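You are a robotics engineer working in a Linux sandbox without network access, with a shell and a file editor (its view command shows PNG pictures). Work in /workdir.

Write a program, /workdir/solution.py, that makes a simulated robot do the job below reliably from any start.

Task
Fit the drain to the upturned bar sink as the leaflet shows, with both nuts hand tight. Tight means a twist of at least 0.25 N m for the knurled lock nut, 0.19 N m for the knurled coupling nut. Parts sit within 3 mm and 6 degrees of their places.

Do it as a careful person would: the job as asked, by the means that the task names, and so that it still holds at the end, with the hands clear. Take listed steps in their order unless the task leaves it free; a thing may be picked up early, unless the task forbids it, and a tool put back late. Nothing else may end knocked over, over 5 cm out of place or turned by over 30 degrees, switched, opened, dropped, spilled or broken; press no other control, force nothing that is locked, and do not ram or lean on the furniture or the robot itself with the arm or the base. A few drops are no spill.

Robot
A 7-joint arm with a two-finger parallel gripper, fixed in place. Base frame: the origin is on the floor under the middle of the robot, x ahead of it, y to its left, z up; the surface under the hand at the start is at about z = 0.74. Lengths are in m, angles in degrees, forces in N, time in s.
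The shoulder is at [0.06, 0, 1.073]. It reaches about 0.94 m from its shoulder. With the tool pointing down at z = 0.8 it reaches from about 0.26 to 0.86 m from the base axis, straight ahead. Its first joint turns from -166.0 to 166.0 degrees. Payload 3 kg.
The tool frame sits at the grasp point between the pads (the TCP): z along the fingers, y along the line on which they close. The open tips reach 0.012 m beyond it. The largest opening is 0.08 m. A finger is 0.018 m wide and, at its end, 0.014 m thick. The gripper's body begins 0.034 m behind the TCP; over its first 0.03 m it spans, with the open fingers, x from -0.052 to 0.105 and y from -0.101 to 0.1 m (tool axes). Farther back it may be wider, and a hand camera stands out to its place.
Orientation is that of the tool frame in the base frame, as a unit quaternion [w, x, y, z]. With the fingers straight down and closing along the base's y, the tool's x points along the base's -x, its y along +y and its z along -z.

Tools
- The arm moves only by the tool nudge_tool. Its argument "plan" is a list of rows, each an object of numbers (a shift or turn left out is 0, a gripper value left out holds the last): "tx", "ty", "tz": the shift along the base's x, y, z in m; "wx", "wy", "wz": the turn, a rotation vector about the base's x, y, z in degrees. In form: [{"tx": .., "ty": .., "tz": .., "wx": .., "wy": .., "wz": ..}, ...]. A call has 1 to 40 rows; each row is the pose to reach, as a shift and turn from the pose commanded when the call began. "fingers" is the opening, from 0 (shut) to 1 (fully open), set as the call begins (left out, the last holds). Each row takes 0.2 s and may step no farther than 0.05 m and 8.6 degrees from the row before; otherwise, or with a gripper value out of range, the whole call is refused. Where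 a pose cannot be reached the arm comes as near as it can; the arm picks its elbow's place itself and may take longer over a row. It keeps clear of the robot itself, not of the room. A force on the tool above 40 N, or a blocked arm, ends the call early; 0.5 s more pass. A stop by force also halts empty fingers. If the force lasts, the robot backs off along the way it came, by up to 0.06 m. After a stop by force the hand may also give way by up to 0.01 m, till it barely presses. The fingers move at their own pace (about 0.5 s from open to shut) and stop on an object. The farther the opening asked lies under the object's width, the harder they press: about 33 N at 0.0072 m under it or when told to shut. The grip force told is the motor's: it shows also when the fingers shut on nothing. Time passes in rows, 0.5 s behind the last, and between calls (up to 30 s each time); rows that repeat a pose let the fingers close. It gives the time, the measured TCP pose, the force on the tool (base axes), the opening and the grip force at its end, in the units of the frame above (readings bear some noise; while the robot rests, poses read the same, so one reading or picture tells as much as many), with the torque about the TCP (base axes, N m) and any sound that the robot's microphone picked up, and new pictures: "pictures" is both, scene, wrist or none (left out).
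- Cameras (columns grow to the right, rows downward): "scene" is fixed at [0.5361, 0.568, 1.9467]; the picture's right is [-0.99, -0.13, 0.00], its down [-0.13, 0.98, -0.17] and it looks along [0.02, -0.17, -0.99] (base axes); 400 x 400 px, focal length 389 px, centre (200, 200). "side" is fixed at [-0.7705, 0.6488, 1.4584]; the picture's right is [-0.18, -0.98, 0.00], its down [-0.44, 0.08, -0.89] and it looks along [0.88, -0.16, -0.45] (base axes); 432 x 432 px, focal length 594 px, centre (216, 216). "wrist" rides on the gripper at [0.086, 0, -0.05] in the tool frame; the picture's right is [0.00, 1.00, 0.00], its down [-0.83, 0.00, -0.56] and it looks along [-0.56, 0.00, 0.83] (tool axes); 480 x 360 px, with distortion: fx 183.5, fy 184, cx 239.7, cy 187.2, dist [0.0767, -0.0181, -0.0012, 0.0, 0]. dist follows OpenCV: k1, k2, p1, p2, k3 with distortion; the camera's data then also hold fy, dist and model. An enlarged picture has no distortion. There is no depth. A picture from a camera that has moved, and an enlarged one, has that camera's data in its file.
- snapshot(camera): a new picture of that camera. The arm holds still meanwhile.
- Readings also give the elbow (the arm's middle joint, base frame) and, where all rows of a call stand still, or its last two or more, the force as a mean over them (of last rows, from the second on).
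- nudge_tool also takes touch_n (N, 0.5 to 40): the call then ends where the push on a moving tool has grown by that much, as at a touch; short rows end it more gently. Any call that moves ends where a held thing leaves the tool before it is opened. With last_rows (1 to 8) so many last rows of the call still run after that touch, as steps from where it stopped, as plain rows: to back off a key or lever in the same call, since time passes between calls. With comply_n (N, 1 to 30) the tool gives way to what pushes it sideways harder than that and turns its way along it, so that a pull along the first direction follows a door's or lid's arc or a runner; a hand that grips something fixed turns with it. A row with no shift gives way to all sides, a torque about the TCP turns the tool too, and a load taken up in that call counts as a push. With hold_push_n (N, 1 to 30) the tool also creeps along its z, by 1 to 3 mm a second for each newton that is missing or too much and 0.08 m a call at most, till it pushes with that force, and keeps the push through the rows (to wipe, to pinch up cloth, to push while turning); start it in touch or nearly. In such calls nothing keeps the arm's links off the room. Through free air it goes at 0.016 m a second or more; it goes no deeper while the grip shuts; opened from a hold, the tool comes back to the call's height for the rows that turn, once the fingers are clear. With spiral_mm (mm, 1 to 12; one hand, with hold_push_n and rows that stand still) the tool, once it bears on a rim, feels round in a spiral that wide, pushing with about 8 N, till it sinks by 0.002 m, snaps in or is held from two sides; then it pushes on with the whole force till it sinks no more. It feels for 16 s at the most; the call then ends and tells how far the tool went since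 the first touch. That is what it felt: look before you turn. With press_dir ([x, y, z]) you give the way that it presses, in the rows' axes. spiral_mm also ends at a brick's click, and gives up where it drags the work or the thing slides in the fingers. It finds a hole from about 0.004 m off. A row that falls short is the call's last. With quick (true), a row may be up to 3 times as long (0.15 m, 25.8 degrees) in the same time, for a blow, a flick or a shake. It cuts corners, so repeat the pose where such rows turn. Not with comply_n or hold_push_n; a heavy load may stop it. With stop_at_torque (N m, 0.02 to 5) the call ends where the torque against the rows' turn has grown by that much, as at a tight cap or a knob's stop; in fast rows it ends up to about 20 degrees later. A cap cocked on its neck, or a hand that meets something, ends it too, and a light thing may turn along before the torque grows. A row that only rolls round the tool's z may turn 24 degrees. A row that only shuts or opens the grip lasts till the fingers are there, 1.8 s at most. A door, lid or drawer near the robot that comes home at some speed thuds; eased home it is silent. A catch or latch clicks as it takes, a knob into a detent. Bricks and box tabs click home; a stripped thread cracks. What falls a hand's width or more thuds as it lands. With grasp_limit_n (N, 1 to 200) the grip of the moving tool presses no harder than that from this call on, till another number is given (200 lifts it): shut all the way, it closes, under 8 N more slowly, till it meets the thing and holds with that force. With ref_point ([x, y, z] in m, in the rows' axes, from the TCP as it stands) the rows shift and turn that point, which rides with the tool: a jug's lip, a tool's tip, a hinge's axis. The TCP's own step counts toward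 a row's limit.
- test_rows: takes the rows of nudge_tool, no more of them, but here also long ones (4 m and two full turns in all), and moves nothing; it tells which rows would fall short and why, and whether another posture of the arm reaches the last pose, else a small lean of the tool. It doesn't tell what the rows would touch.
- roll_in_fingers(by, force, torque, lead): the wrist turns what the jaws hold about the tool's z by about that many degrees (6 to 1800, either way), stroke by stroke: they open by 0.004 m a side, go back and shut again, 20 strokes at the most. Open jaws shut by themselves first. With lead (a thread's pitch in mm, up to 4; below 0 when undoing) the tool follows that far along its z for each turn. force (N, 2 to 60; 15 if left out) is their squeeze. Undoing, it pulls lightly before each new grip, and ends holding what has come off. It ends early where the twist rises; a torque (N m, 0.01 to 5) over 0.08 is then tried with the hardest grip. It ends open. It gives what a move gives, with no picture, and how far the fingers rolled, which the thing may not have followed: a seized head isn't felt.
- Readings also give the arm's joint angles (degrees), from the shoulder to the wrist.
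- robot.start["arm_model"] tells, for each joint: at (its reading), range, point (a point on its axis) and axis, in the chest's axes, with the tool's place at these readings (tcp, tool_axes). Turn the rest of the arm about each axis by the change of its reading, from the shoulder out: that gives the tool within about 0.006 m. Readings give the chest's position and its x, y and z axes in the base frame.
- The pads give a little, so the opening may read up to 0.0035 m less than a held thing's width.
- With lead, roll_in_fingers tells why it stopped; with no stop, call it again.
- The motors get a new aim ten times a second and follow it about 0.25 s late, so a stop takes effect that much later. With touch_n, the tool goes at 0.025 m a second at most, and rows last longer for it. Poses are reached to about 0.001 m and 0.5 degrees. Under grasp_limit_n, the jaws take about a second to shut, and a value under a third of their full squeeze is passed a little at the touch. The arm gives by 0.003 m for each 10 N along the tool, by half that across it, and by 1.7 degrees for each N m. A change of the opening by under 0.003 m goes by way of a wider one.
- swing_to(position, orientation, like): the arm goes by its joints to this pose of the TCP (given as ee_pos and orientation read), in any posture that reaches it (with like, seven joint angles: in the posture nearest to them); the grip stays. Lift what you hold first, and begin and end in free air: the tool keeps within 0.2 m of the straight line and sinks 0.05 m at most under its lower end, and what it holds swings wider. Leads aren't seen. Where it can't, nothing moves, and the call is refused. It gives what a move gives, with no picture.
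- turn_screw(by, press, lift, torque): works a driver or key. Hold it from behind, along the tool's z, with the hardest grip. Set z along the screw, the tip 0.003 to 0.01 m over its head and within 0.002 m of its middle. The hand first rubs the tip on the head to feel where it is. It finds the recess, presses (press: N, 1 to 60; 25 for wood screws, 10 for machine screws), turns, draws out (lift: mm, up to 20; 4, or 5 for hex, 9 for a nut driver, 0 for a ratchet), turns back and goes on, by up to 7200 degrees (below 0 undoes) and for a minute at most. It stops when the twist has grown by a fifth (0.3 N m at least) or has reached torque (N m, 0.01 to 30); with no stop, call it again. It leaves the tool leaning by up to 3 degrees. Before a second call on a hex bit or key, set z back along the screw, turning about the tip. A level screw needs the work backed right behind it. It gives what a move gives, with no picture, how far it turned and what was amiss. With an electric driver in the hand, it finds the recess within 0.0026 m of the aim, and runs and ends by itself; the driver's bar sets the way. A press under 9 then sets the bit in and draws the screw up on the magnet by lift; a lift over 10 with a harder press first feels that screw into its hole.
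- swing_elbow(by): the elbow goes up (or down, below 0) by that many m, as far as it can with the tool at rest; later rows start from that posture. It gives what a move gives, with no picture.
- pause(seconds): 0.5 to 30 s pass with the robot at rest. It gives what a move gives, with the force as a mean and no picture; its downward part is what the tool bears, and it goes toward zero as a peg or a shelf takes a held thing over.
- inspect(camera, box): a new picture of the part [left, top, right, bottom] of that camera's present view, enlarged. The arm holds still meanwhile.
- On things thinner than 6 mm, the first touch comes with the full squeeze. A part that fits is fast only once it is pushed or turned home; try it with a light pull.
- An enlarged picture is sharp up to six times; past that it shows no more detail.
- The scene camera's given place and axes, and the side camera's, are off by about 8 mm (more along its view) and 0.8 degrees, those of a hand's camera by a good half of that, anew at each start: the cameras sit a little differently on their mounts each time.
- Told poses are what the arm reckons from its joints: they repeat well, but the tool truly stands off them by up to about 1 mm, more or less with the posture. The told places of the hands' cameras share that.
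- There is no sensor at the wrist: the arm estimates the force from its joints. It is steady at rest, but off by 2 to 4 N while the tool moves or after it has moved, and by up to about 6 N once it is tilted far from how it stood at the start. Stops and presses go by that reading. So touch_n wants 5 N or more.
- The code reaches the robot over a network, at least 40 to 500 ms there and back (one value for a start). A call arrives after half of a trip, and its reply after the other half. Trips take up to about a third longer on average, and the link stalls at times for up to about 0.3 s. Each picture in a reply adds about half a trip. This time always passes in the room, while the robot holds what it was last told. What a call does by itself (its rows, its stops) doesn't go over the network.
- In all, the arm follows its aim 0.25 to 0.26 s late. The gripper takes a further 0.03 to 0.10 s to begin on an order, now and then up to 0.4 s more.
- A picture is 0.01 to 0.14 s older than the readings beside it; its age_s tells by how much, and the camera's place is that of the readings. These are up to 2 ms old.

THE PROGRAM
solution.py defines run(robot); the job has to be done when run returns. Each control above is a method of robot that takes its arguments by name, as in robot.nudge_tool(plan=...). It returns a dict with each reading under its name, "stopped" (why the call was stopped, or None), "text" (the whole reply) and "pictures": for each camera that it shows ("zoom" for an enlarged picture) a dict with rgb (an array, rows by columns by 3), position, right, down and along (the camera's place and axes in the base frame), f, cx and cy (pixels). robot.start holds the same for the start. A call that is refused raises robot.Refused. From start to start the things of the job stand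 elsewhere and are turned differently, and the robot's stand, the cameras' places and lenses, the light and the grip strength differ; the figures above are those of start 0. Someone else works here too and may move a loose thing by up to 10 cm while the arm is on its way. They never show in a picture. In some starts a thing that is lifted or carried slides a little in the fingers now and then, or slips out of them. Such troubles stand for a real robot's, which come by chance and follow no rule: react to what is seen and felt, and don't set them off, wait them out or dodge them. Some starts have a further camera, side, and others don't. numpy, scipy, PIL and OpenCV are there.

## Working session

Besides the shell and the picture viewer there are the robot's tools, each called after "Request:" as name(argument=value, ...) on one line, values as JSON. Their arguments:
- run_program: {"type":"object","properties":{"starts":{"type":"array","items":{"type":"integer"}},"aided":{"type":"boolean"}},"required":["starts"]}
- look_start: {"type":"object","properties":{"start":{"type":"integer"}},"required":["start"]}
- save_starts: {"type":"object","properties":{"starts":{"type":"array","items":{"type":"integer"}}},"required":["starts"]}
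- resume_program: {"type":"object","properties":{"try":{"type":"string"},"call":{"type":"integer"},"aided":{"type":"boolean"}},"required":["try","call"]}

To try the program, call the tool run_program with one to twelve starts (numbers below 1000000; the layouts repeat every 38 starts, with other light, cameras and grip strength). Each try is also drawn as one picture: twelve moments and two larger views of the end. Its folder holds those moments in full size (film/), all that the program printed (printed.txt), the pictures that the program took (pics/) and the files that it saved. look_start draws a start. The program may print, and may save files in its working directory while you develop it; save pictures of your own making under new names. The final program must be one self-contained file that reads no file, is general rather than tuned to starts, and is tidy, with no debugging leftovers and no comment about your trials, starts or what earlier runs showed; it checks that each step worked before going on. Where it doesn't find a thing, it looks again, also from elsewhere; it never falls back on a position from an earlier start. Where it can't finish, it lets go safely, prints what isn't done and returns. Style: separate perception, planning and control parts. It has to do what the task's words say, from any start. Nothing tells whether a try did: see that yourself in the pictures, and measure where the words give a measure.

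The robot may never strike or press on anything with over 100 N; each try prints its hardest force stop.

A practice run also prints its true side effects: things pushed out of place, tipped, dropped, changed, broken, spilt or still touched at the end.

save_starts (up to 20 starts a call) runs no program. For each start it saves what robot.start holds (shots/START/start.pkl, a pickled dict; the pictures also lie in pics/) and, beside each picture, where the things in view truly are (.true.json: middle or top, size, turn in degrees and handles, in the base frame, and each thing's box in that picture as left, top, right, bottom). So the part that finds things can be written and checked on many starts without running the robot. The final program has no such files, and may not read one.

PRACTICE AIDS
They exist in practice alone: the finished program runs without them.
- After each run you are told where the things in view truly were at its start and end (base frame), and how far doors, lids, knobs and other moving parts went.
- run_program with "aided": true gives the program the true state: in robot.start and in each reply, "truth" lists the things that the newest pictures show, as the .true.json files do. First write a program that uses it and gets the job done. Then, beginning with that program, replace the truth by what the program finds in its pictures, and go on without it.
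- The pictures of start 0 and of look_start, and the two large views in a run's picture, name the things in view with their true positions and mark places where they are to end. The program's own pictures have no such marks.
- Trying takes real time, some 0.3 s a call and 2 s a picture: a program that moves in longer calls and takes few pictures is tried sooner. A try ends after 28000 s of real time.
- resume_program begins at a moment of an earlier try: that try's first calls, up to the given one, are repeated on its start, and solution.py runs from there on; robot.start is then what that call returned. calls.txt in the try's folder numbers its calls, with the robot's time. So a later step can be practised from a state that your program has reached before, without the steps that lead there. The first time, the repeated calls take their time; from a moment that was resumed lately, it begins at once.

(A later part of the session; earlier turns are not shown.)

```bash
cd /workdir && ls && wc -l src/*.py && cat dev/build.sh && nproc && cat src/a_shapes.py
```

```text
dev
pics
runs
shots
solution.py
src
src_ctx2
start0
  355 src/a_shapes.py
  339 src/b_percept.py
  411 src/c_plan.py
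  139 src/d_control.py
  512 src/e_job.py
 1756 total
#!/bin/bash
# build.sh [extra files]: solution.py = src/*.py + extras
cd /workdir; cat src/*.py "$@" > solution.py; python3 -c "compile(open('solution.py').read(),'s','exec')"
2
"""Fits the drain to the upturned bar sink, in the order of the leaflet.

The parts of this file: shapes, perception, planning, control, and the job itself.
Lengths are in m and angles in degrees, unless a name or a comment says otherwise.
"""
import contextlib
import copy
import functools
import itertools
from dataclasses import dataclass

import cv2
import numpy as np
from scipy.optimize import least_squares
from scipy.spatial.transform import Rotation

MM = 0.001
UP = np.array([0.0, 0.0, 1.0])
TABLE_Z = 0.74


class Failure(Exception):
    """A step did not work."""


class NoWay(Failure):
    """No pose or path was found; nothing has moved."""


class Slip(Failure):
    """The part has left the fingers."""


def unit(v):
    v = np.asarray(v, float)
    return v / (np.linalg.norm(v, axis=-1, keepdims=True) + 1e-12)


def turn(rotvec):
    """The matrix of a rotation vector in degrees."""
    return Rotation.from_rotvec(np.asarray(rotvec, float), degrees=True).as_matrix()


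def rotvec_of(matrix):
    return Rotation.from_matrix(matrix).as_rotvec(degrees=True)


def turn_onto(a, b):
    """The shortest turn that takes direction a to direction b."""
    axis = np.cross(a, b)
    if np.linalg.norm(axis) < 1e-9:
        axis = np.cross(a, [1.0, 0.0, 0.0] if abs(a[0]) < 0.9 else [0.0, 1.0, 0.0])
    return turn(unit(axis) * angle_between(a, b))


def angle_between(a, b):
    return float(np.degrees(np.arccos(np.clip(unit(a) @ unit(b), -1, 1))))


def heading(yaw):
    return np.array([np.cos(np.radians(yaw)), np.sin(np.radians(yaw)), 0.0])


def azimuth(v):
    return float(np.degrees(np.arctan2(v[1], v[0])))


def wrap(angle):
    return (angle + 180.0) % 360.0 - 180.0


def flat(v):
    return np.array([v[0], v[1], 0.0])


def apart(a, b):
    """The distance between two points as seen from above."""
    return float(np.hypot(a[0] - b[0], a[1] - b[1]))


@dataclass
class Pose:
    """A frame: its origin, and its axes as the columns of a matrix."""
    p: np.ndarray
    R: np.ndarray

    @property
    def axis(self):
        return self.R[:, 2]

    def to_world(self, points):
        return np.asarray(points) @ self.R.T + self.p

    def to_local(self, points):
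        return (np.asarray(points) - self.p) @ self.R

    def __matmul__(self, other):
        return Pose(self.to_world(other.p), self.R @ other.R)

    def inverse(self):
        return Pose(-self.R.T @ self.p, self.R.T)

    def shifted(self, by):
        return Pose(self.p + by, self.R)

    def turned(self, rotation, about):
        return Pose(about + rotation @ (self.p - about), rotation @ self.R)


def outside(*beyond):
    """The distance from a solid, given how far beyond each of its faces the points lie."""
    beyond = np.array(beyond)
    return np.linalg.norm(beyond.clip(0), axis=0) + np.minimum(beyond.max(axis=0), 0)


def lattice(reach, step):
    axes = [np.arange(-round(r / step), round(r / step) + 1) * step for r in reach]
    return np.stack(np.meshgrid(*axes), axis=-1).reshape(-1, 3)


def upright(point):
    return Pose(np.array(point, float), np.eye(3))


# ======================================================================================
# Shapes
# ======================================================================================

class Lathe:
    """A round thing. Its frame sits in its middle, with z along its axis.

    section: the corners of its cross-section as (radius, height over its foot) in mm.
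    rims: those corners that show as edges. walls: (radius, from, to) of long outer walls.
    tint: its colour, as the logarithms of red to green, green to blue and green to the surroundings.
    """
    CELL = 0.25 * MM

    def __init__(self, name, tint, section, rims, walls=()):
        self.name, self.tint = name, np.array(tint)
        section = np.array(section, float) * MM
        self.radius, self.height = section.max(axis=0)
        self.bore = section[:, 0].min()
        self.section = section - [0, self.height / 2]
        self.rims = np.array(rims, float) * MM - [0, self.height / 2]
        self.walls = [np.array(w) * MM - [0, self.height / 2, self.height / 2] for w in walls]
        self.solid = np.zeros((int(self.height / self.CELL) + 2, int(self.radius / self.CELL) + 2), np.uint8)
        cv2.fillPoly(self.solid, [np.round(section / self.CELL).astype(np.int32)], 1)
        self.solid = cv2.erode(self.solid, np.ones((3, 3), np.uint8), borderValue=0)

    def outline(self, eye, step):
        """Points on the edges and their directions, for an eye in the thing's own frame."""
        points, tangents = [], []
        for r, z in self.rims:
            a = np.linspace(0, 2 * np.pi, max(12, int(2 * np.pi * r / step)), endpoint=False)
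            points.append(np.c_[r * np.cos(a), r * np.sin(a), np.full(len(a), z)])
            tangents.append(np.c_[-np.sin(a), np.cos(a), 0 * a])
        for r, low, high in self.walls:
            spread = np.degrees(np.arccos(min(1.0, r / (np.hypot(*eye[:2]) + 1e-9))))
            for side in (-spread, spread) if spread > 20 else ():
                z = np.arange(low, high, 1.6 * step)
                points.append(r * heading(azimuth(eye) + side) + z[:, None] * UP)
                tangents.append(np.tile(UP, (len(z), 1)))
        return np.vstack(points), np.vstack(tangents)

    def swatch(self, eye):
        """Points on the faces that the eye (own frame) sees, and the tint that they have."""
        middles = [a + share * (b - a) for a, b in zip(self.section, np.roll(self.section, -1, axis=0))
                   for share in (0.35, 0.65) if np.linalg.norm(b - a) > 2.5 * MM]
        points = np.array([r * heading(a) + z * UP for r, z in middles for a in range(0, 360, 15)])
        return points[~self.hides(points, eye)], self.tint

    def hides(self, points, eye):
        """Which of the points (own frame) the thing hides from the eye."""
        way = unit(eye - points)
        size = np.hypot(self.radius, self.height / 2)
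        nearest = -(points * way).sum(axis=1, keepdims=True)
        along = nearest + np.arange(-size, size, 0.7 * MM)
        q = points[:, None] + along[..., None] * way[:, None]
        row = np.round((q[..., 2] + self.height / 2) / self.CELL).astype(int)
        col = np.round(np.hypot(q[..., 0], q[..., 1]) / self.CELL).astype(int)
        inside = self.solid[row.clip(0, self.solid.shape[0] - 1), col.clip(0, self.solid.shape[1] - 1)]
        return ((inside > 0) & (along > 0.5 * MM)).any(axis=1)

    def depth(self, axis):
        """How far its lowest point lies under its middle when its axis points that way."""
        return float((self.section[:, 0] * np.hypot(*axis[:2]) - self.section[:, 1] * axis[2]).max())

    def frame(self, margin=0.0):
        """Points round the thing, that far outside it."""
        return np.array([(self.radius + margin) * heading(a) + side * (self.height + margin) / 2 * UP
                         for a in range(0, 360, 20) for side in (-1, 1)])

    def distance(self, points):
        radius = self.walls[0][0] if self.walls else self.radius
        return outside(np.hypot(points[:, 0], points[:, 1]) - radius, np.abs(points[:, 2]) - self.height / 2)


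class Tube(Lathe):
    """A chrome tube. Its wall mirrors what is round it, so it is told by its dark mouth where that shows."""
    MOUTH_TINT = np.array([0.15, 0.18, -0.9])

    def swatch(self, eye):
        end = np.sign(eye[2]) * self.height / 2 * UP
        if angle_between(eye - end, end) > 60:
            return super().swatch(eye)
        return np.array([end + share * self.bore * heading(a) for share in (0.35, 0.7) for a in range(0, 360, 30)]), self.MOUTH_TINT


class Block:
    """A box between two corners."""

    def __init__(self, low, high):
        self.low, self.high = np.minimum(low, high), np.maximum(low, high)

    def hides(self, points, eye):
        way = eye - points + 1e-12
        a, b = (self.low - points) / way, (self.high - points) / way
        enter, leave = np.minimum(a, b).max(axis=1), np.maximum(a, b).min(axis=1)
        return (enter < leave) & (leave > 0) & (enter < 1)

    def distance(self, points):
        return outside(*np.maximum(self.low - points, points - self.high).T)

    def surface(self, step):
        axes = [np.linspace(a, b, int(np.ceil((b - a) / step)) + 1) for a, b in zip(self.low, self.high)]
        grid = np.stack(np.meshgrid(*axes), axis=-1).reshape(-1, 3)
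        return grid[((grid == self.low) | (grid == self.high)).any(axis=1)]


def ring(name, tint, inner, outer, height):
    corners = [(inner, 0), (outer, 0), (outer, height), (inner, height)]
    return Lathe(name, tint, corners, corners)


GASKET = ring("rubber gasket", (0.1, 0.07, -0.75), 23.8, 29, 3.5)
FIBRE_RING = ring("fibre friction ring", (0.58, 0.13, -0.25), 23.8, 29, 1.9)
PRESSURE_RING = Lathe("pressure ring", (0.08, 0.08, 0.08),
                      [(23.8, 0), (29, 0), (29, 9), (24.8, 9), (23.8, 8)],
                      [(23.8, 0), (29, 0), (29, 9), (24.8, 9), (23.8, 8)])
LOCK_NUT = Lathe("knurled lock nut", (0.23, 0.48, -0.15),
                 [(23.6, 0), (28.5, 0), (28.5, 12.2), (28, 13), (23.6, 13)],
                 [(23.6, 0.4), (28.4, 0), (28.1, 13), (23.6, 13)])
WASHER = Lathe("flanged washer", (0.05, 0.08, 0.15),
               [(11.4, 0), (13.6, 0), (14.4, 1), (14.4, 8), (18, 8), (18, 9.8), (13.8, 9.8), (13.8, 16.5),
                (12.8, 18), (11.4, 18)],
               [(11.4, 0), (13.6, 0), (18, 8), (18, 9.6), (12.8, 18), (11.4, 18)])
TAILPIECE = Tube("chrome tailpiece", (0.14, 0.15, -0.2),
                 [(14.4, 0), (17.8, 0), (17.8, 1.5), (15.9, 1.5), (15.9, 90), (14.4, 90)],
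                 [(14.4, 0), (17.8, 0), (17.8, 1.5), (15.9, 90), (14.4, 90)], walls=[(15.9, 5, 87)])
COUPLING_NUT = Lathe("knurled coupling nut", (0.05, 0.06, 0.25),
                     [(19.5, 0), (24.2, 0), (24.2, 15), (23.7, 16), (16.65, 16), (16.65, 13), (19.5, 13)],
                     [(19.5, 0), (24.0, 0), (23.8, 16), (16.65, 16), (16.65, 13)])
HOLDER = ring("wooden holder", (0.17, 0.24, 0.12), 15.5, 25, 6)
RAILS_HEIGHT = 8 * MM
RAILS = Block([-14 * MM, -38 * MM, 0], [14 * MM, 38 * MM, RAILS_HEIGHT])
THIN_RINGS = (GASKET, FIBRE_RING)
WIDE_RINGS = (GASKET, FIBRE_RING, PRESSURE_RING, LOCK_NUT)
PARTS = (GASKET, FIBRE_RING, PRESSURE_RING, LOCK_NUT, WASHER, TAILPIECE, COUPLING_NUT)
PITCH = 2.2 * MM


def top_side(part, pose):
    """The direction in which the part's top lies. The wide rings are the same from both sides."""
    return -pose.axis if part in WIDE_RINGS and pose.axis[2] < 0 else pose.axis


def tilt(part, pose):
    return angle_between(top_side(part, pose), UP)


def has_toppled(part, pose):
    return tilt(part, pose) > 40


class Handling:
    """How a part is held and where it goes, in mm and N.

    width: what the fingers close on. toe: the height of the fingertips over the part's foot.
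    entry: the top of what it has to pass; seat: where its foot comes to rest; both over the spud's mouth.
    """

    def __init__(self, force, width, toe, entry, seat):
        self.force = force
        self.width, self.toe, self.entry, self.seat = np.array([width, toe, entry, seat]) * MM


HANDLING = {GASKET: Handling(15, 5.2, -4.5, 0, -48),
            FIBRE_RING: Handling(8, 58, -4.5, 0, -44.5),
            PRESSURE_RING: Handling(25, 58, 1.5, 0, -42.6),
            LOCK_NUT: Handling(25, 57, 2.5, 0, -27),
            WASHER: Handling(15, 27.6, 11.5, 0, -8),
            TAILPIECE: Handling(25, 31.8, 56, 10, 1.9),
            COUPLING_NUT: Handling(20, 48.4, 3, 92, 0)}
TIGHT_SEAT = {LOCK_NUT: -33.6 * MM, COUPLING_NUT: -8 * MM}
TIGHT_TWIST = {LOCK_NUT: 0.25, COUPLING_NUT: 0.19}
LONGEST_STROKE = {LOCK_NUT: 145, COUPLING_NUT: 70}
TRIAL_STROKE = 40


class Sink:
    """The upturned sink. Its frame sits in the mouth of the spud; the label lies toward -y."""
    name = "bar sink"
    SPUD_HEIGHT = 48 * MM
    SHOULDER = -24 * MM
    HEIGHT = 158 * MM
    BOARD_THICKNESS = 9 * MM
    SPUD = Lathe("spud", (0.1, 0.1, 0), [(15, 0), (22.7, 0), (22.7, 21.5), (18, 26), (18, 34), (18.7, 35), (18.7, 46.5),
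                          (17.6, 48), (16, 48), (15, 47)], [(15, 47)])
    SPUD_MIDDLE = np.array([0, 0, -SPUD_HEIGHT / 2])
    BOWL = Block(np.array([-100, -100, -158]) * MM, np.array([100, 100, -50]) * MM)
    PATCHES = np.array([(42, 82, -55, 55, -47.4), (-82, -42, -55, 55, -47.4), (-35, 35, -75, -55, -47.7)]) * MM

    def frame(self, half):
        """Points round the spud and the bottom, out to half on each side."""
        return np.array([(x, y, -self.SPUD_HEIGHT) for x in (-half, half) for y in (-half, half)] + [(0, 0, 0.02)])

    def outline(self, eye, step):
        points, tangents = self.SPUD.outline(eye - self.SPUD_MIDDLE, step / 3)
        points, tangents = [points + self.SPUD_MIDDLE], [tangents]
        for left, right, near, far, z in self.PATCHES:
            corners = np.array([(left, near, z), (right, near, z), (right, far, z), (left, far, z)])
            for a, b in zip(corners, np.roll(corners, -1, axis=0)):
                length = np.linalg.norm(b - a)
                along = np.arange(2 * MM, length - MM, 1.5 * step)
                points.append(a + along[:, None] * unit(b - a))
                tangents.append(np.tile(unit(b - a), (len(along), 1)))
        return np.vstack(points), np.vstack(tangents)

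    def hides(self, points, eye):
        return self.SPUD.hides(points - self.SPUD_MIDDLE, eye - self.SPUD_MIDDLE) | self.BOWL.hides(points, eye)


SINK = Sink()
TIP = 12 * MM
FULL_GAP = 0.08


def finger_blocks(gap):
    """The two fingers in the tool frame."""
    blocks = []
    for side in (-1, 1):
        for x, inner, outer, low, high in ((9.5, -1.5, 14, -11, 12), (10.5, 5, 21, -22, -11), (11, 10, 27, -36, -22)):
            blocks.append(Block([-x * MM, side * (gap / 2 + inner * MM), low * MM],
                                [x * MM, side * (gap / 2 + outer * MM), high * MM]))
    return blocks


PALM = Block(np.array([-20, -102, -100]) * MM, np.array([20, 102, -34]) * MM)
BODY_BLOCKS = (PALM,
               Block(np.array([-53, -30, -100]) * MM, np.array([-28, 30, -58]) * MM),
               Block(np.array([68, -16, -80]) * MM, np.array([106, 16, -38]) * MM),
               Block(np.array([20, -7, -102]) * MM, np.array([75, 7, -65]) * MM),
               Block(np.array([-46, -46, -260]) * MM, np.array([46, 46, -100]) * MM))
```

```bash
cd /workdir && cat src/b_percept.py
```

```text
# ======================================================================================
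# Perception
# ======================================================================================

LEAST_SCORE, FAIR_SCORE, SURE_SCORE = 0.25, 0.38, 0.55


class View:
    """One picture with its camera, and the edges in it.

    mount: how the camera truly stands off its told place, in its own axes.
    screens: (shape, pose) pairs of things that may stand in the way.
    """

    def __init__(self, picture, mount=None, screens=()):
        self.rgb = np.ascontiguousarray(picture["rgb"])
        u, _, vt = np.linalg.svd(np.array([picture["right"], picture["down"], picture["along"]], float).T)
        self.told = Pose(np.array(picture["position"], float), u @ vt)
        self.camera = self.told if mount is None else self.told @ mount
        self.focal = np.array([picture["f"], picture.get("fy", picture["f"])], float)
        self.centre = np.array([picture["cx"], picture["cy"]], float) - 0.5
        self.dist = np.array(picture.get("dist", np.zeros(5)), float)
        self.size = np.array(self.rgb.shape[1::-1])
        self.screens = list(screens)
        self.tone = cv2.GaussianBlur(np.sqrt(self.rgb.astype(np.float32) + 12) * 20, (0, 0), 0.8)
        self._edges, self._fields = None, {}

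    def seen_from(self, camera, screens):
        """The same lens at another place, to tell what it would show."""
        view = copy.copy(self)
        view.camera, view.screens = camera, list(screens)
        return view

    def project(self, points, camera=None):
        q = (camera or self.camera).to_local(points)
        xy = q[..., :2] / np.maximum(q[..., 2:], 1e-3)
        if self.dist.any():
            k1, k2, p1, p2, _ = self.dist
            x, y = xy[..., 0], xy[..., 1]
            r2 = np.minimum(x * x + y * y, 3.5)
            gain = 1 + k1 * r2 + k2 * r2 * r2
            xy = np.stack([x * gain + 2 * p1 * x * y + p2 * (r2 + 2 * x * x),
                           y * gain + 2 * p2 * x * y + p1 * (r2 + 2 * y * y)], axis=-1)
        return xy * self.focal + self.centre

    def scale(self, point):
        """Pixels to the metre at that point."""
        return self.focal[0] / max(self.camera.to_local(point)[2], 0.02)

    def shows(self, points, margin=3):
        """Which points are in the picture with nothing known before them."""
        xy = self.project(points)
        seen = ((xy > margin) & (xy < self.size - 1 - margin)).all(axis=-1)
        for shape, pose in self.screens:
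            seen &= ~shape.hides(pose.to_local(points), pose.to_local(self.camera.p))
        return seen

    def holds(self, part, pose):
        """Whether most of the part is in view."""
        return self.shows(pose.to_world(part.frame())).mean() > 0.7

    def edges(self):
        if self._edges is None:
            self._edges = find_edges(self.tone)
        return self._edges

    def field(self, blur):
        if blur not in self._fields:
            self._fields[blur] = spread_edges(self.edges()[0], blur)
        return self._fields[blur]


def sample(image, xy):
    """The image's values at the pixels xy, an array of any shape."""
    points = np.asarray(xy, np.float32).reshape(-1, 2)
    padded = np.resize(points, (max(1, -(-len(points) // 1024)), 1024, 2))
    values = cv2.remap(image, padded, None, cv2.INTER_LINEAR, borderMode=cv2.BORDER_CONSTANT)
    return values.reshape((-1,) + image.shape[2:])[:len(points)].reshape(np.shape(xy)[:-1] + image.shape[2:])


def find_edges(tone):
    """Thin colour edges as (cos, sin) of twice their normal's angle, and the level of the grain."""
    gx = cv2.Sobel(tone, cv2.CV_32F, 1, 0, scale=1 / 8)
    gy = cv2.Sobel(tone, cv2.CV_32F, 0, 1, scale=1 / 8)
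    double = np.dstack([(gx * gx - gy * gy).sum(axis=2), 2 * (gx * gy).sum(axis=2)])
    power = np.linalg.norm(double, axis=2)
    strength = np.sqrt(power)
    grain = max(float(np.percentile(strength[strength > 0], 40)), 0.6) if strength.any() else 1.0
    angle = np.arctan2(double[..., 1], double[..., 0]) / 2
    across = np.dstack([np.cos(angle), np.sin(angle)])
    grid = np.dstack(np.meshgrid(*(np.arange(n, dtype=np.float32) for n in tone.shape[1::-1])))
    ridge = (strength >= sample(strength, grid + across)) & (strength > sample(strength, grid - across))
    weight = ridge * power / (power + (3.5 * grain) ** 2) * np.abs(across).max(axis=2).clip(0.75, 1)
    return (double / (power[..., None] + 1e-9) * weight[..., None]).astype(np.float32), grain


def spread_edges(edges, blur):
    """Edges blurred so that one clear line still reads about 1 along its middle."""
    field = cv2.GaussianBlur(edges, (0, 0), blur) * np.float32(blur * np.sqrt(2 * np.pi))
    return field / np.maximum(1, np.linalg.norm(field, axis=2, keepdims=True))


def visible_outline(view, shape, pose, step):
    """The edge points that the view should show (shape's frame), their pixels and their normals."""
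    eye = pose.to_local(view.camera.p)
    points, tangents = shape.outline(eye, step)
    keep = view.shows(pose.to_world(points))
    keep[keep] = ~shape.hides(points[keep], eye)
    points, tangents = points[keep], tangents[keep]
    xy = view.project(pose.to_world(points))
    along = view.project(pose.to_world(points + 0.2 * MM * tangents)) - xy
    keep = np.linalg.norm(along, axis=1) > 0.25 * 0.2 * MM * view.scale(pose.p)
    return points[keep], xy[keep], unit(along[keep]) @ np.array([[0, 1], [-1, 0]])


def agreement(views, shape, pose, shifts, tolerance, step=2.5 * MM):
    """How well the pictures' edges bear the shape out (0 to 1) at each shift from the pose."""
    total, count = np.zeros(len(shifts)), 0
    for view in views:
        points, _, normals = visible_outline(view, shape, pose, step)
        if len(points) == 0:
            continue
        wanted = np.c_[normals[:, 0] ** 2 - normals[:, 1] ** 2, 2 * normals[:, 0] * normals[:, 1]]
        field = view.field(max(0.8, round(tolerance * view.scale(pose.p) * 2) / 2))
        xy = view.project(pose.to_world(points)[None] + shifts[:, None])
        total += (sample(field, xy) * wanted).sum(axis=(1, 2))
        count += len(points)
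    return total / max(count, 25)


def search(views, shape, poses, reach):
    """The best of the poses, each shifted by up to reach along the base's axes; the first is favoured."""
    step = max(0.8 * MM, max(reach) / 8, 0.8 / max(v.scale(poses[0].p) for v in views))
    best = (-1.0, poses[0])
    for pose in poses:
        shifts = lattice(reach, step)
        scores = agreement(views, shape, pose, shifts, 0.5 * step, 4 * MM) * (1.08 if pose is poses[0] else 1)
        if scores.max() > best[0]:
            best = (float(scores.max()), pose.shifted(shifts[scores.argmax()]))
    pose = best[1]
    shifts = lattice(np.minimum(reach, 1.4 * step), step / 3)
    scores = agreement(views, shape, pose, shifts, 0.2 * step)
    return pose.shifted(shifts[scores.argmax()])


def match_edges(view, shape, pose, window, step=1.5 * MM):
    """Pairs the shape's outline with edges within window pixels: points, pixels found, normals."""
    points, xy, normals = visible_outline(view, shape, pose, step)
    offsets = np.arange(-window - 1.5, window + 1.6, 0.5)
    line = xy[:, None] + offsets[:, None] * normals[:, None]
    side = normals[:, None, ::-1] * [1, -1]
    profile = (sample(view.tone, line + side) + sample(view.tone, line) + sample(view.tone, line - side)) / 3
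    slope = np.linalg.norm(profile[:, 2:] - profile[:, :-2], axis=2)
    before, here, after = slope[:, :-2], slope[:, 1:-1], slope[:, 2:]
    offsets = offsets[2:-2]
    peak = (here > before) & (here >= after) & (here > 2.5 * view.edges()[1])
    merit = peak * np.sqrt(here) * np.exp(-(offsets / window) ** 2)
    rows, best = np.arange(len(points)), merit.argmax(axis=1)
    a, b, c = before[rows, best], here[rows, best], after[rows, best]
    keep = merit[rows, best] > 0
    found = xy + (offsets[best] + 0.25 * (a - c) / np.minimum(a - 2 * b + c, -1e-6))[:, None] * normals
    return points[keep], found[keep], normals[keep]


def edge_gaps(view, pose, match, camera=None):
    points, found, normals = match
    return ((view.project(pose.to_world(points), camera) - found) * normals).sum(axis=1)


def refine(views, shape, pose, give, windows=(3, 2, 1.5)):
    """Fits the pose to the edges. give: the play of its shift (mm) and turn (degrees) in its own axes."""
    give = np.array(give, float)

    def moved(x):
        return pose @ Pose(x[:3] * give[:3] * MM, turn(x[3:] * give[3:]))

    x = np.zeros(6)
    for window in windows:
        matches = [match_edges(view, shape, moved(x), window) for view in views]
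        x = least_squares(lambda y: np.concatenate([edge_gaps(v, moved(y), m) for v, m in zip(views, matches)] + [y]),
                          x, loss="soft_l1", f_scale=0.5, max_nfev=15).x
    return moved(x)


def fit_score(views, shape, pose):
    return float(agreement(views, shape, pose, np.zeros((1, 3)), 0.3 * MM, 1.5 * MM)[0])


def likeness(view, shape, pose):
    """How well the colour at that place suits the part (0 to 1)."""
    points, wanted = shape.swatch(pose.to_local(view.camera.p))
    points = pose.to_world(points)
    points = points[view.shows(points)]
    if len(points) < 5:
        return 0.0
    red, green, blue = np.log(sample(view.rgb, view.project(points)) + 8.0).mean(axis=0)
    tint = np.array([red - green, green - blue, green - np.log(np.median(view.rgb[::4, ::4]) + 8)])
    unlike = np.linalg.norm((tint - wanted) / [0.09, 0.12, 0.25])
    return float(np.exp(-0.5 * max(0.0, unlike - 1.3) ** 2))


@dataclass
class Sighting:
    shape: object
    pose: Pose
    fit: float
    colour: float = 1.0

    @property
    def score(self):
        return self.fit * (0.3 + 0.7 * self.colour)


def leaning(pose, angles, directions=8):
    """The pose, and the same tipped by each of the angles in several directions."""
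    return [pose] + [pose @ Pose(np.zeros(3), turn(angle * heading(360 * k / directions)))
                     for angle in angles for k in range(directions)]


def examine(view, part, poses, reach):
    """Fits a part to the picture, beginning from the best of the poses. From afar, its height and tilt stay."""
    pose = search([view], part, poses, reach)
    give = (4, 4, 4, 8, 8, 0) if view.scale(pose.p) * MM > 2.2 else (4, 4, 0.3, 0.5, 0.5, 0)
    pose = refine([view], part, pose, give, (4, 2.5, 1.5))
    return Sighting(part, pose, fit_score([view], part, pose), likeness(view, part, pose))


def examine_both_ways(view, part, poses, reach):
    """The same for a part that may lie the other way round."""
    seen = examine(view, part, poses, reach)
    if part in WIDE_RINGS:
        return seen
    other = examine(view, part, [seen.pose @ Pose(np.zeros(3), turn([180, 0, 0]))], [3 * MM] * 3)
    return max(seen, other, key=lambda sighting: sighting.fit)


def stances(part, fallen):
    """The turns in which a part may rest: as it is laid out, or also as it may land after a fall."""
    tips = [(0, 0)]
    if fallen and part not in THIN_RINGS:
        side = {TAILPIECE: 91.2, WASHER: 66}.get(part, 90)
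        tips += [(side, yaw) for yaw in range(0, 360 if part is WASHER else 180, 10 if part is TAILPIECE else 20)]
        tips += [(180, 0)] * (part not in WIDE_RINGS)
    return [turn(tip * heading(yaw)) for tip, yaw in tips]


def spot_part(view, part, floor, tile, ground, fallen):
    """Where a part may be near the floor, a list of points with tile between them, on the ground's height."""
    peaks = []
    for point in floor:
        for stance in stances(part, fallen):
            pose = Pose(point + part.depth(stance[:, 2]) * UP, stance)
            step = max(2 * MM, 1.6 / view.scale(pose.p))
            shifts = lattice((0.6 * tile, 0.6 * tile, 0), step)
            scores = agreement([view], part, pose, shifts, 0.6 * step, 5 * MM)
            peaks.append((scores.max(), pose.shifted(shifts[scores.argmax()])))
    peaks = [(score * (0.3 + 0.7 * likeness(view, part, pose)), pose) for score, pose in peaks
             if score > 0.12 and view.holds(part, pose)]
    tried = []
    for score, pose in sorted(peaks, key=lambda peak: -peak[0]):
        if score > 0.1 and len(tried) < 3 + 4 * fallen and not any(alike(pose, other) for other in tried):
            tried.append(pose)
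    return [examine(view, part, rests(view, part, pose, ground), (8 * MM, 8 * MM, 0)) for pose in tried]


def rests(view, part, pose, ground):
    """How a part that shows at the pose may truly rest: on the ground there, tipped over an edge, or on rails."""
    sight = (view.camera.p - pose.p) / (view.camera.p - pose.p)[2]
    pose = pose.shifted((ground(pose.p) + part.depth(pose.axis) - pose.p[2]) * sight)
    poses = [pose] + [pose.shifted(RAILS_HEIGHT * sight)] * (part in THIN_RINGS)
    heights = ground(pose.to_world(part.frame(5 * MM)))
    if has_toppled(part, pose):
        poses += [pose.turned(turn(yaw * UP), pose.p) for yaw in (-8, -4, 4, 8)]
    elif np.ptp(heights) > 5 * MM and part is not TAILPIECE:
        poses += leaning(pose.shifted((heights.max() - ground(pose.p)) * sight), [15])
    return poses


def alike(a, b):
    return np.linalg.norm(a.p - b.p) < 15 * MM and angle_between(a.axis, b.axis) < 30


def clash(a, b):
    """Whether two sightings cannot both be true."""
    return a.shape is b.shape or apart(a.pose.p, b.pose.p) < 0.6 * (a.shape.radius + b.shape.radius)


def spot_sink(view, places, tile):
    """Finds the sink by the pads on its bottom, near one of the places (of the spud's mouth)."""
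    step = 7 * MM
    shifts = lattice((tile / 2, tile / 2, 0), step)
    peaks = []
    for place in places:
        for yaw in np.arange(0, 180, 7.5):
            pose = Pose(place, turn(yaw * UP))
            scores = agreement([view], SINK, pose, shifts, 0.5 * step, 7 * MM)
            peaks.append((scores.max(), pose.shifted(shifts[scores.argmax()])))
    sightings = []
    for _, pose in sorted(peaks, key=lambda peak: -peak[0])[:4]:
        for half in (0, 180):
            sightings.append(examine_sink(view, [pose.turned(turn((half + a) * UP), pose.p) for a in (-3, 0, 3)], 8 * MM))
    return max(sightings, key=lambda s: s.score)


def examine_sink(view, poses, reach):
    pose = search([view], SINK, poses, (reach, reach, 0))
    pose = refine([view], SINK, pose, (3, 3, 1.5, 0, 0, 2))
    return Sighting(SINK, pose, fit_score([view], SINK, pose))


def calibrate(views, sink):
    """Fits the hand camera's mount and the sink's pose to pictures taken from several sides.

    Returns the mount, the sink's pose and the median misfit in pixels.
    """
    seen = []
    for view in views:
        pose = search([view], SINK, [sink.turned(turn(a * UP), sink.p) for a in (-2, 0, 2)], [14 * MM] * 3)
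        seen.append(refine([view], SINK, pose, (5, 5, 5, 1.5, 1.5, 2), (5, 3, 2)))

    def unpack(x):
        return Pose(x[:3] * MM, turn(x[3:6])), Pose(sink.p + x[6:9] * MM, turn(x[9] * UP) @ sink.R)

    def gaps(x):
        mount, pose = unpack(x)
        return np.concatenate([edge_gaps(v, pose, m, v.told @ mount) for v, m in zip(views, matches)]
                              + [x[:3] / 10, x[3:6]])

    x = np.zeros(10)
    for window in (2, 3, 2):
        matches = [match_edges(view, SINK, pose, window) for view, pose in zip(views, seen)]
        x = least_squares(gaps, x, loss="soft_l1", f_scale=0.5).x
        mount, pose = unpack(x)
        seen = [pose] * len(views)
        for view in views:
            view.camera = view.told @ mount
    return mount, pose, float(np.median(np.abs(gaps(x))))
```

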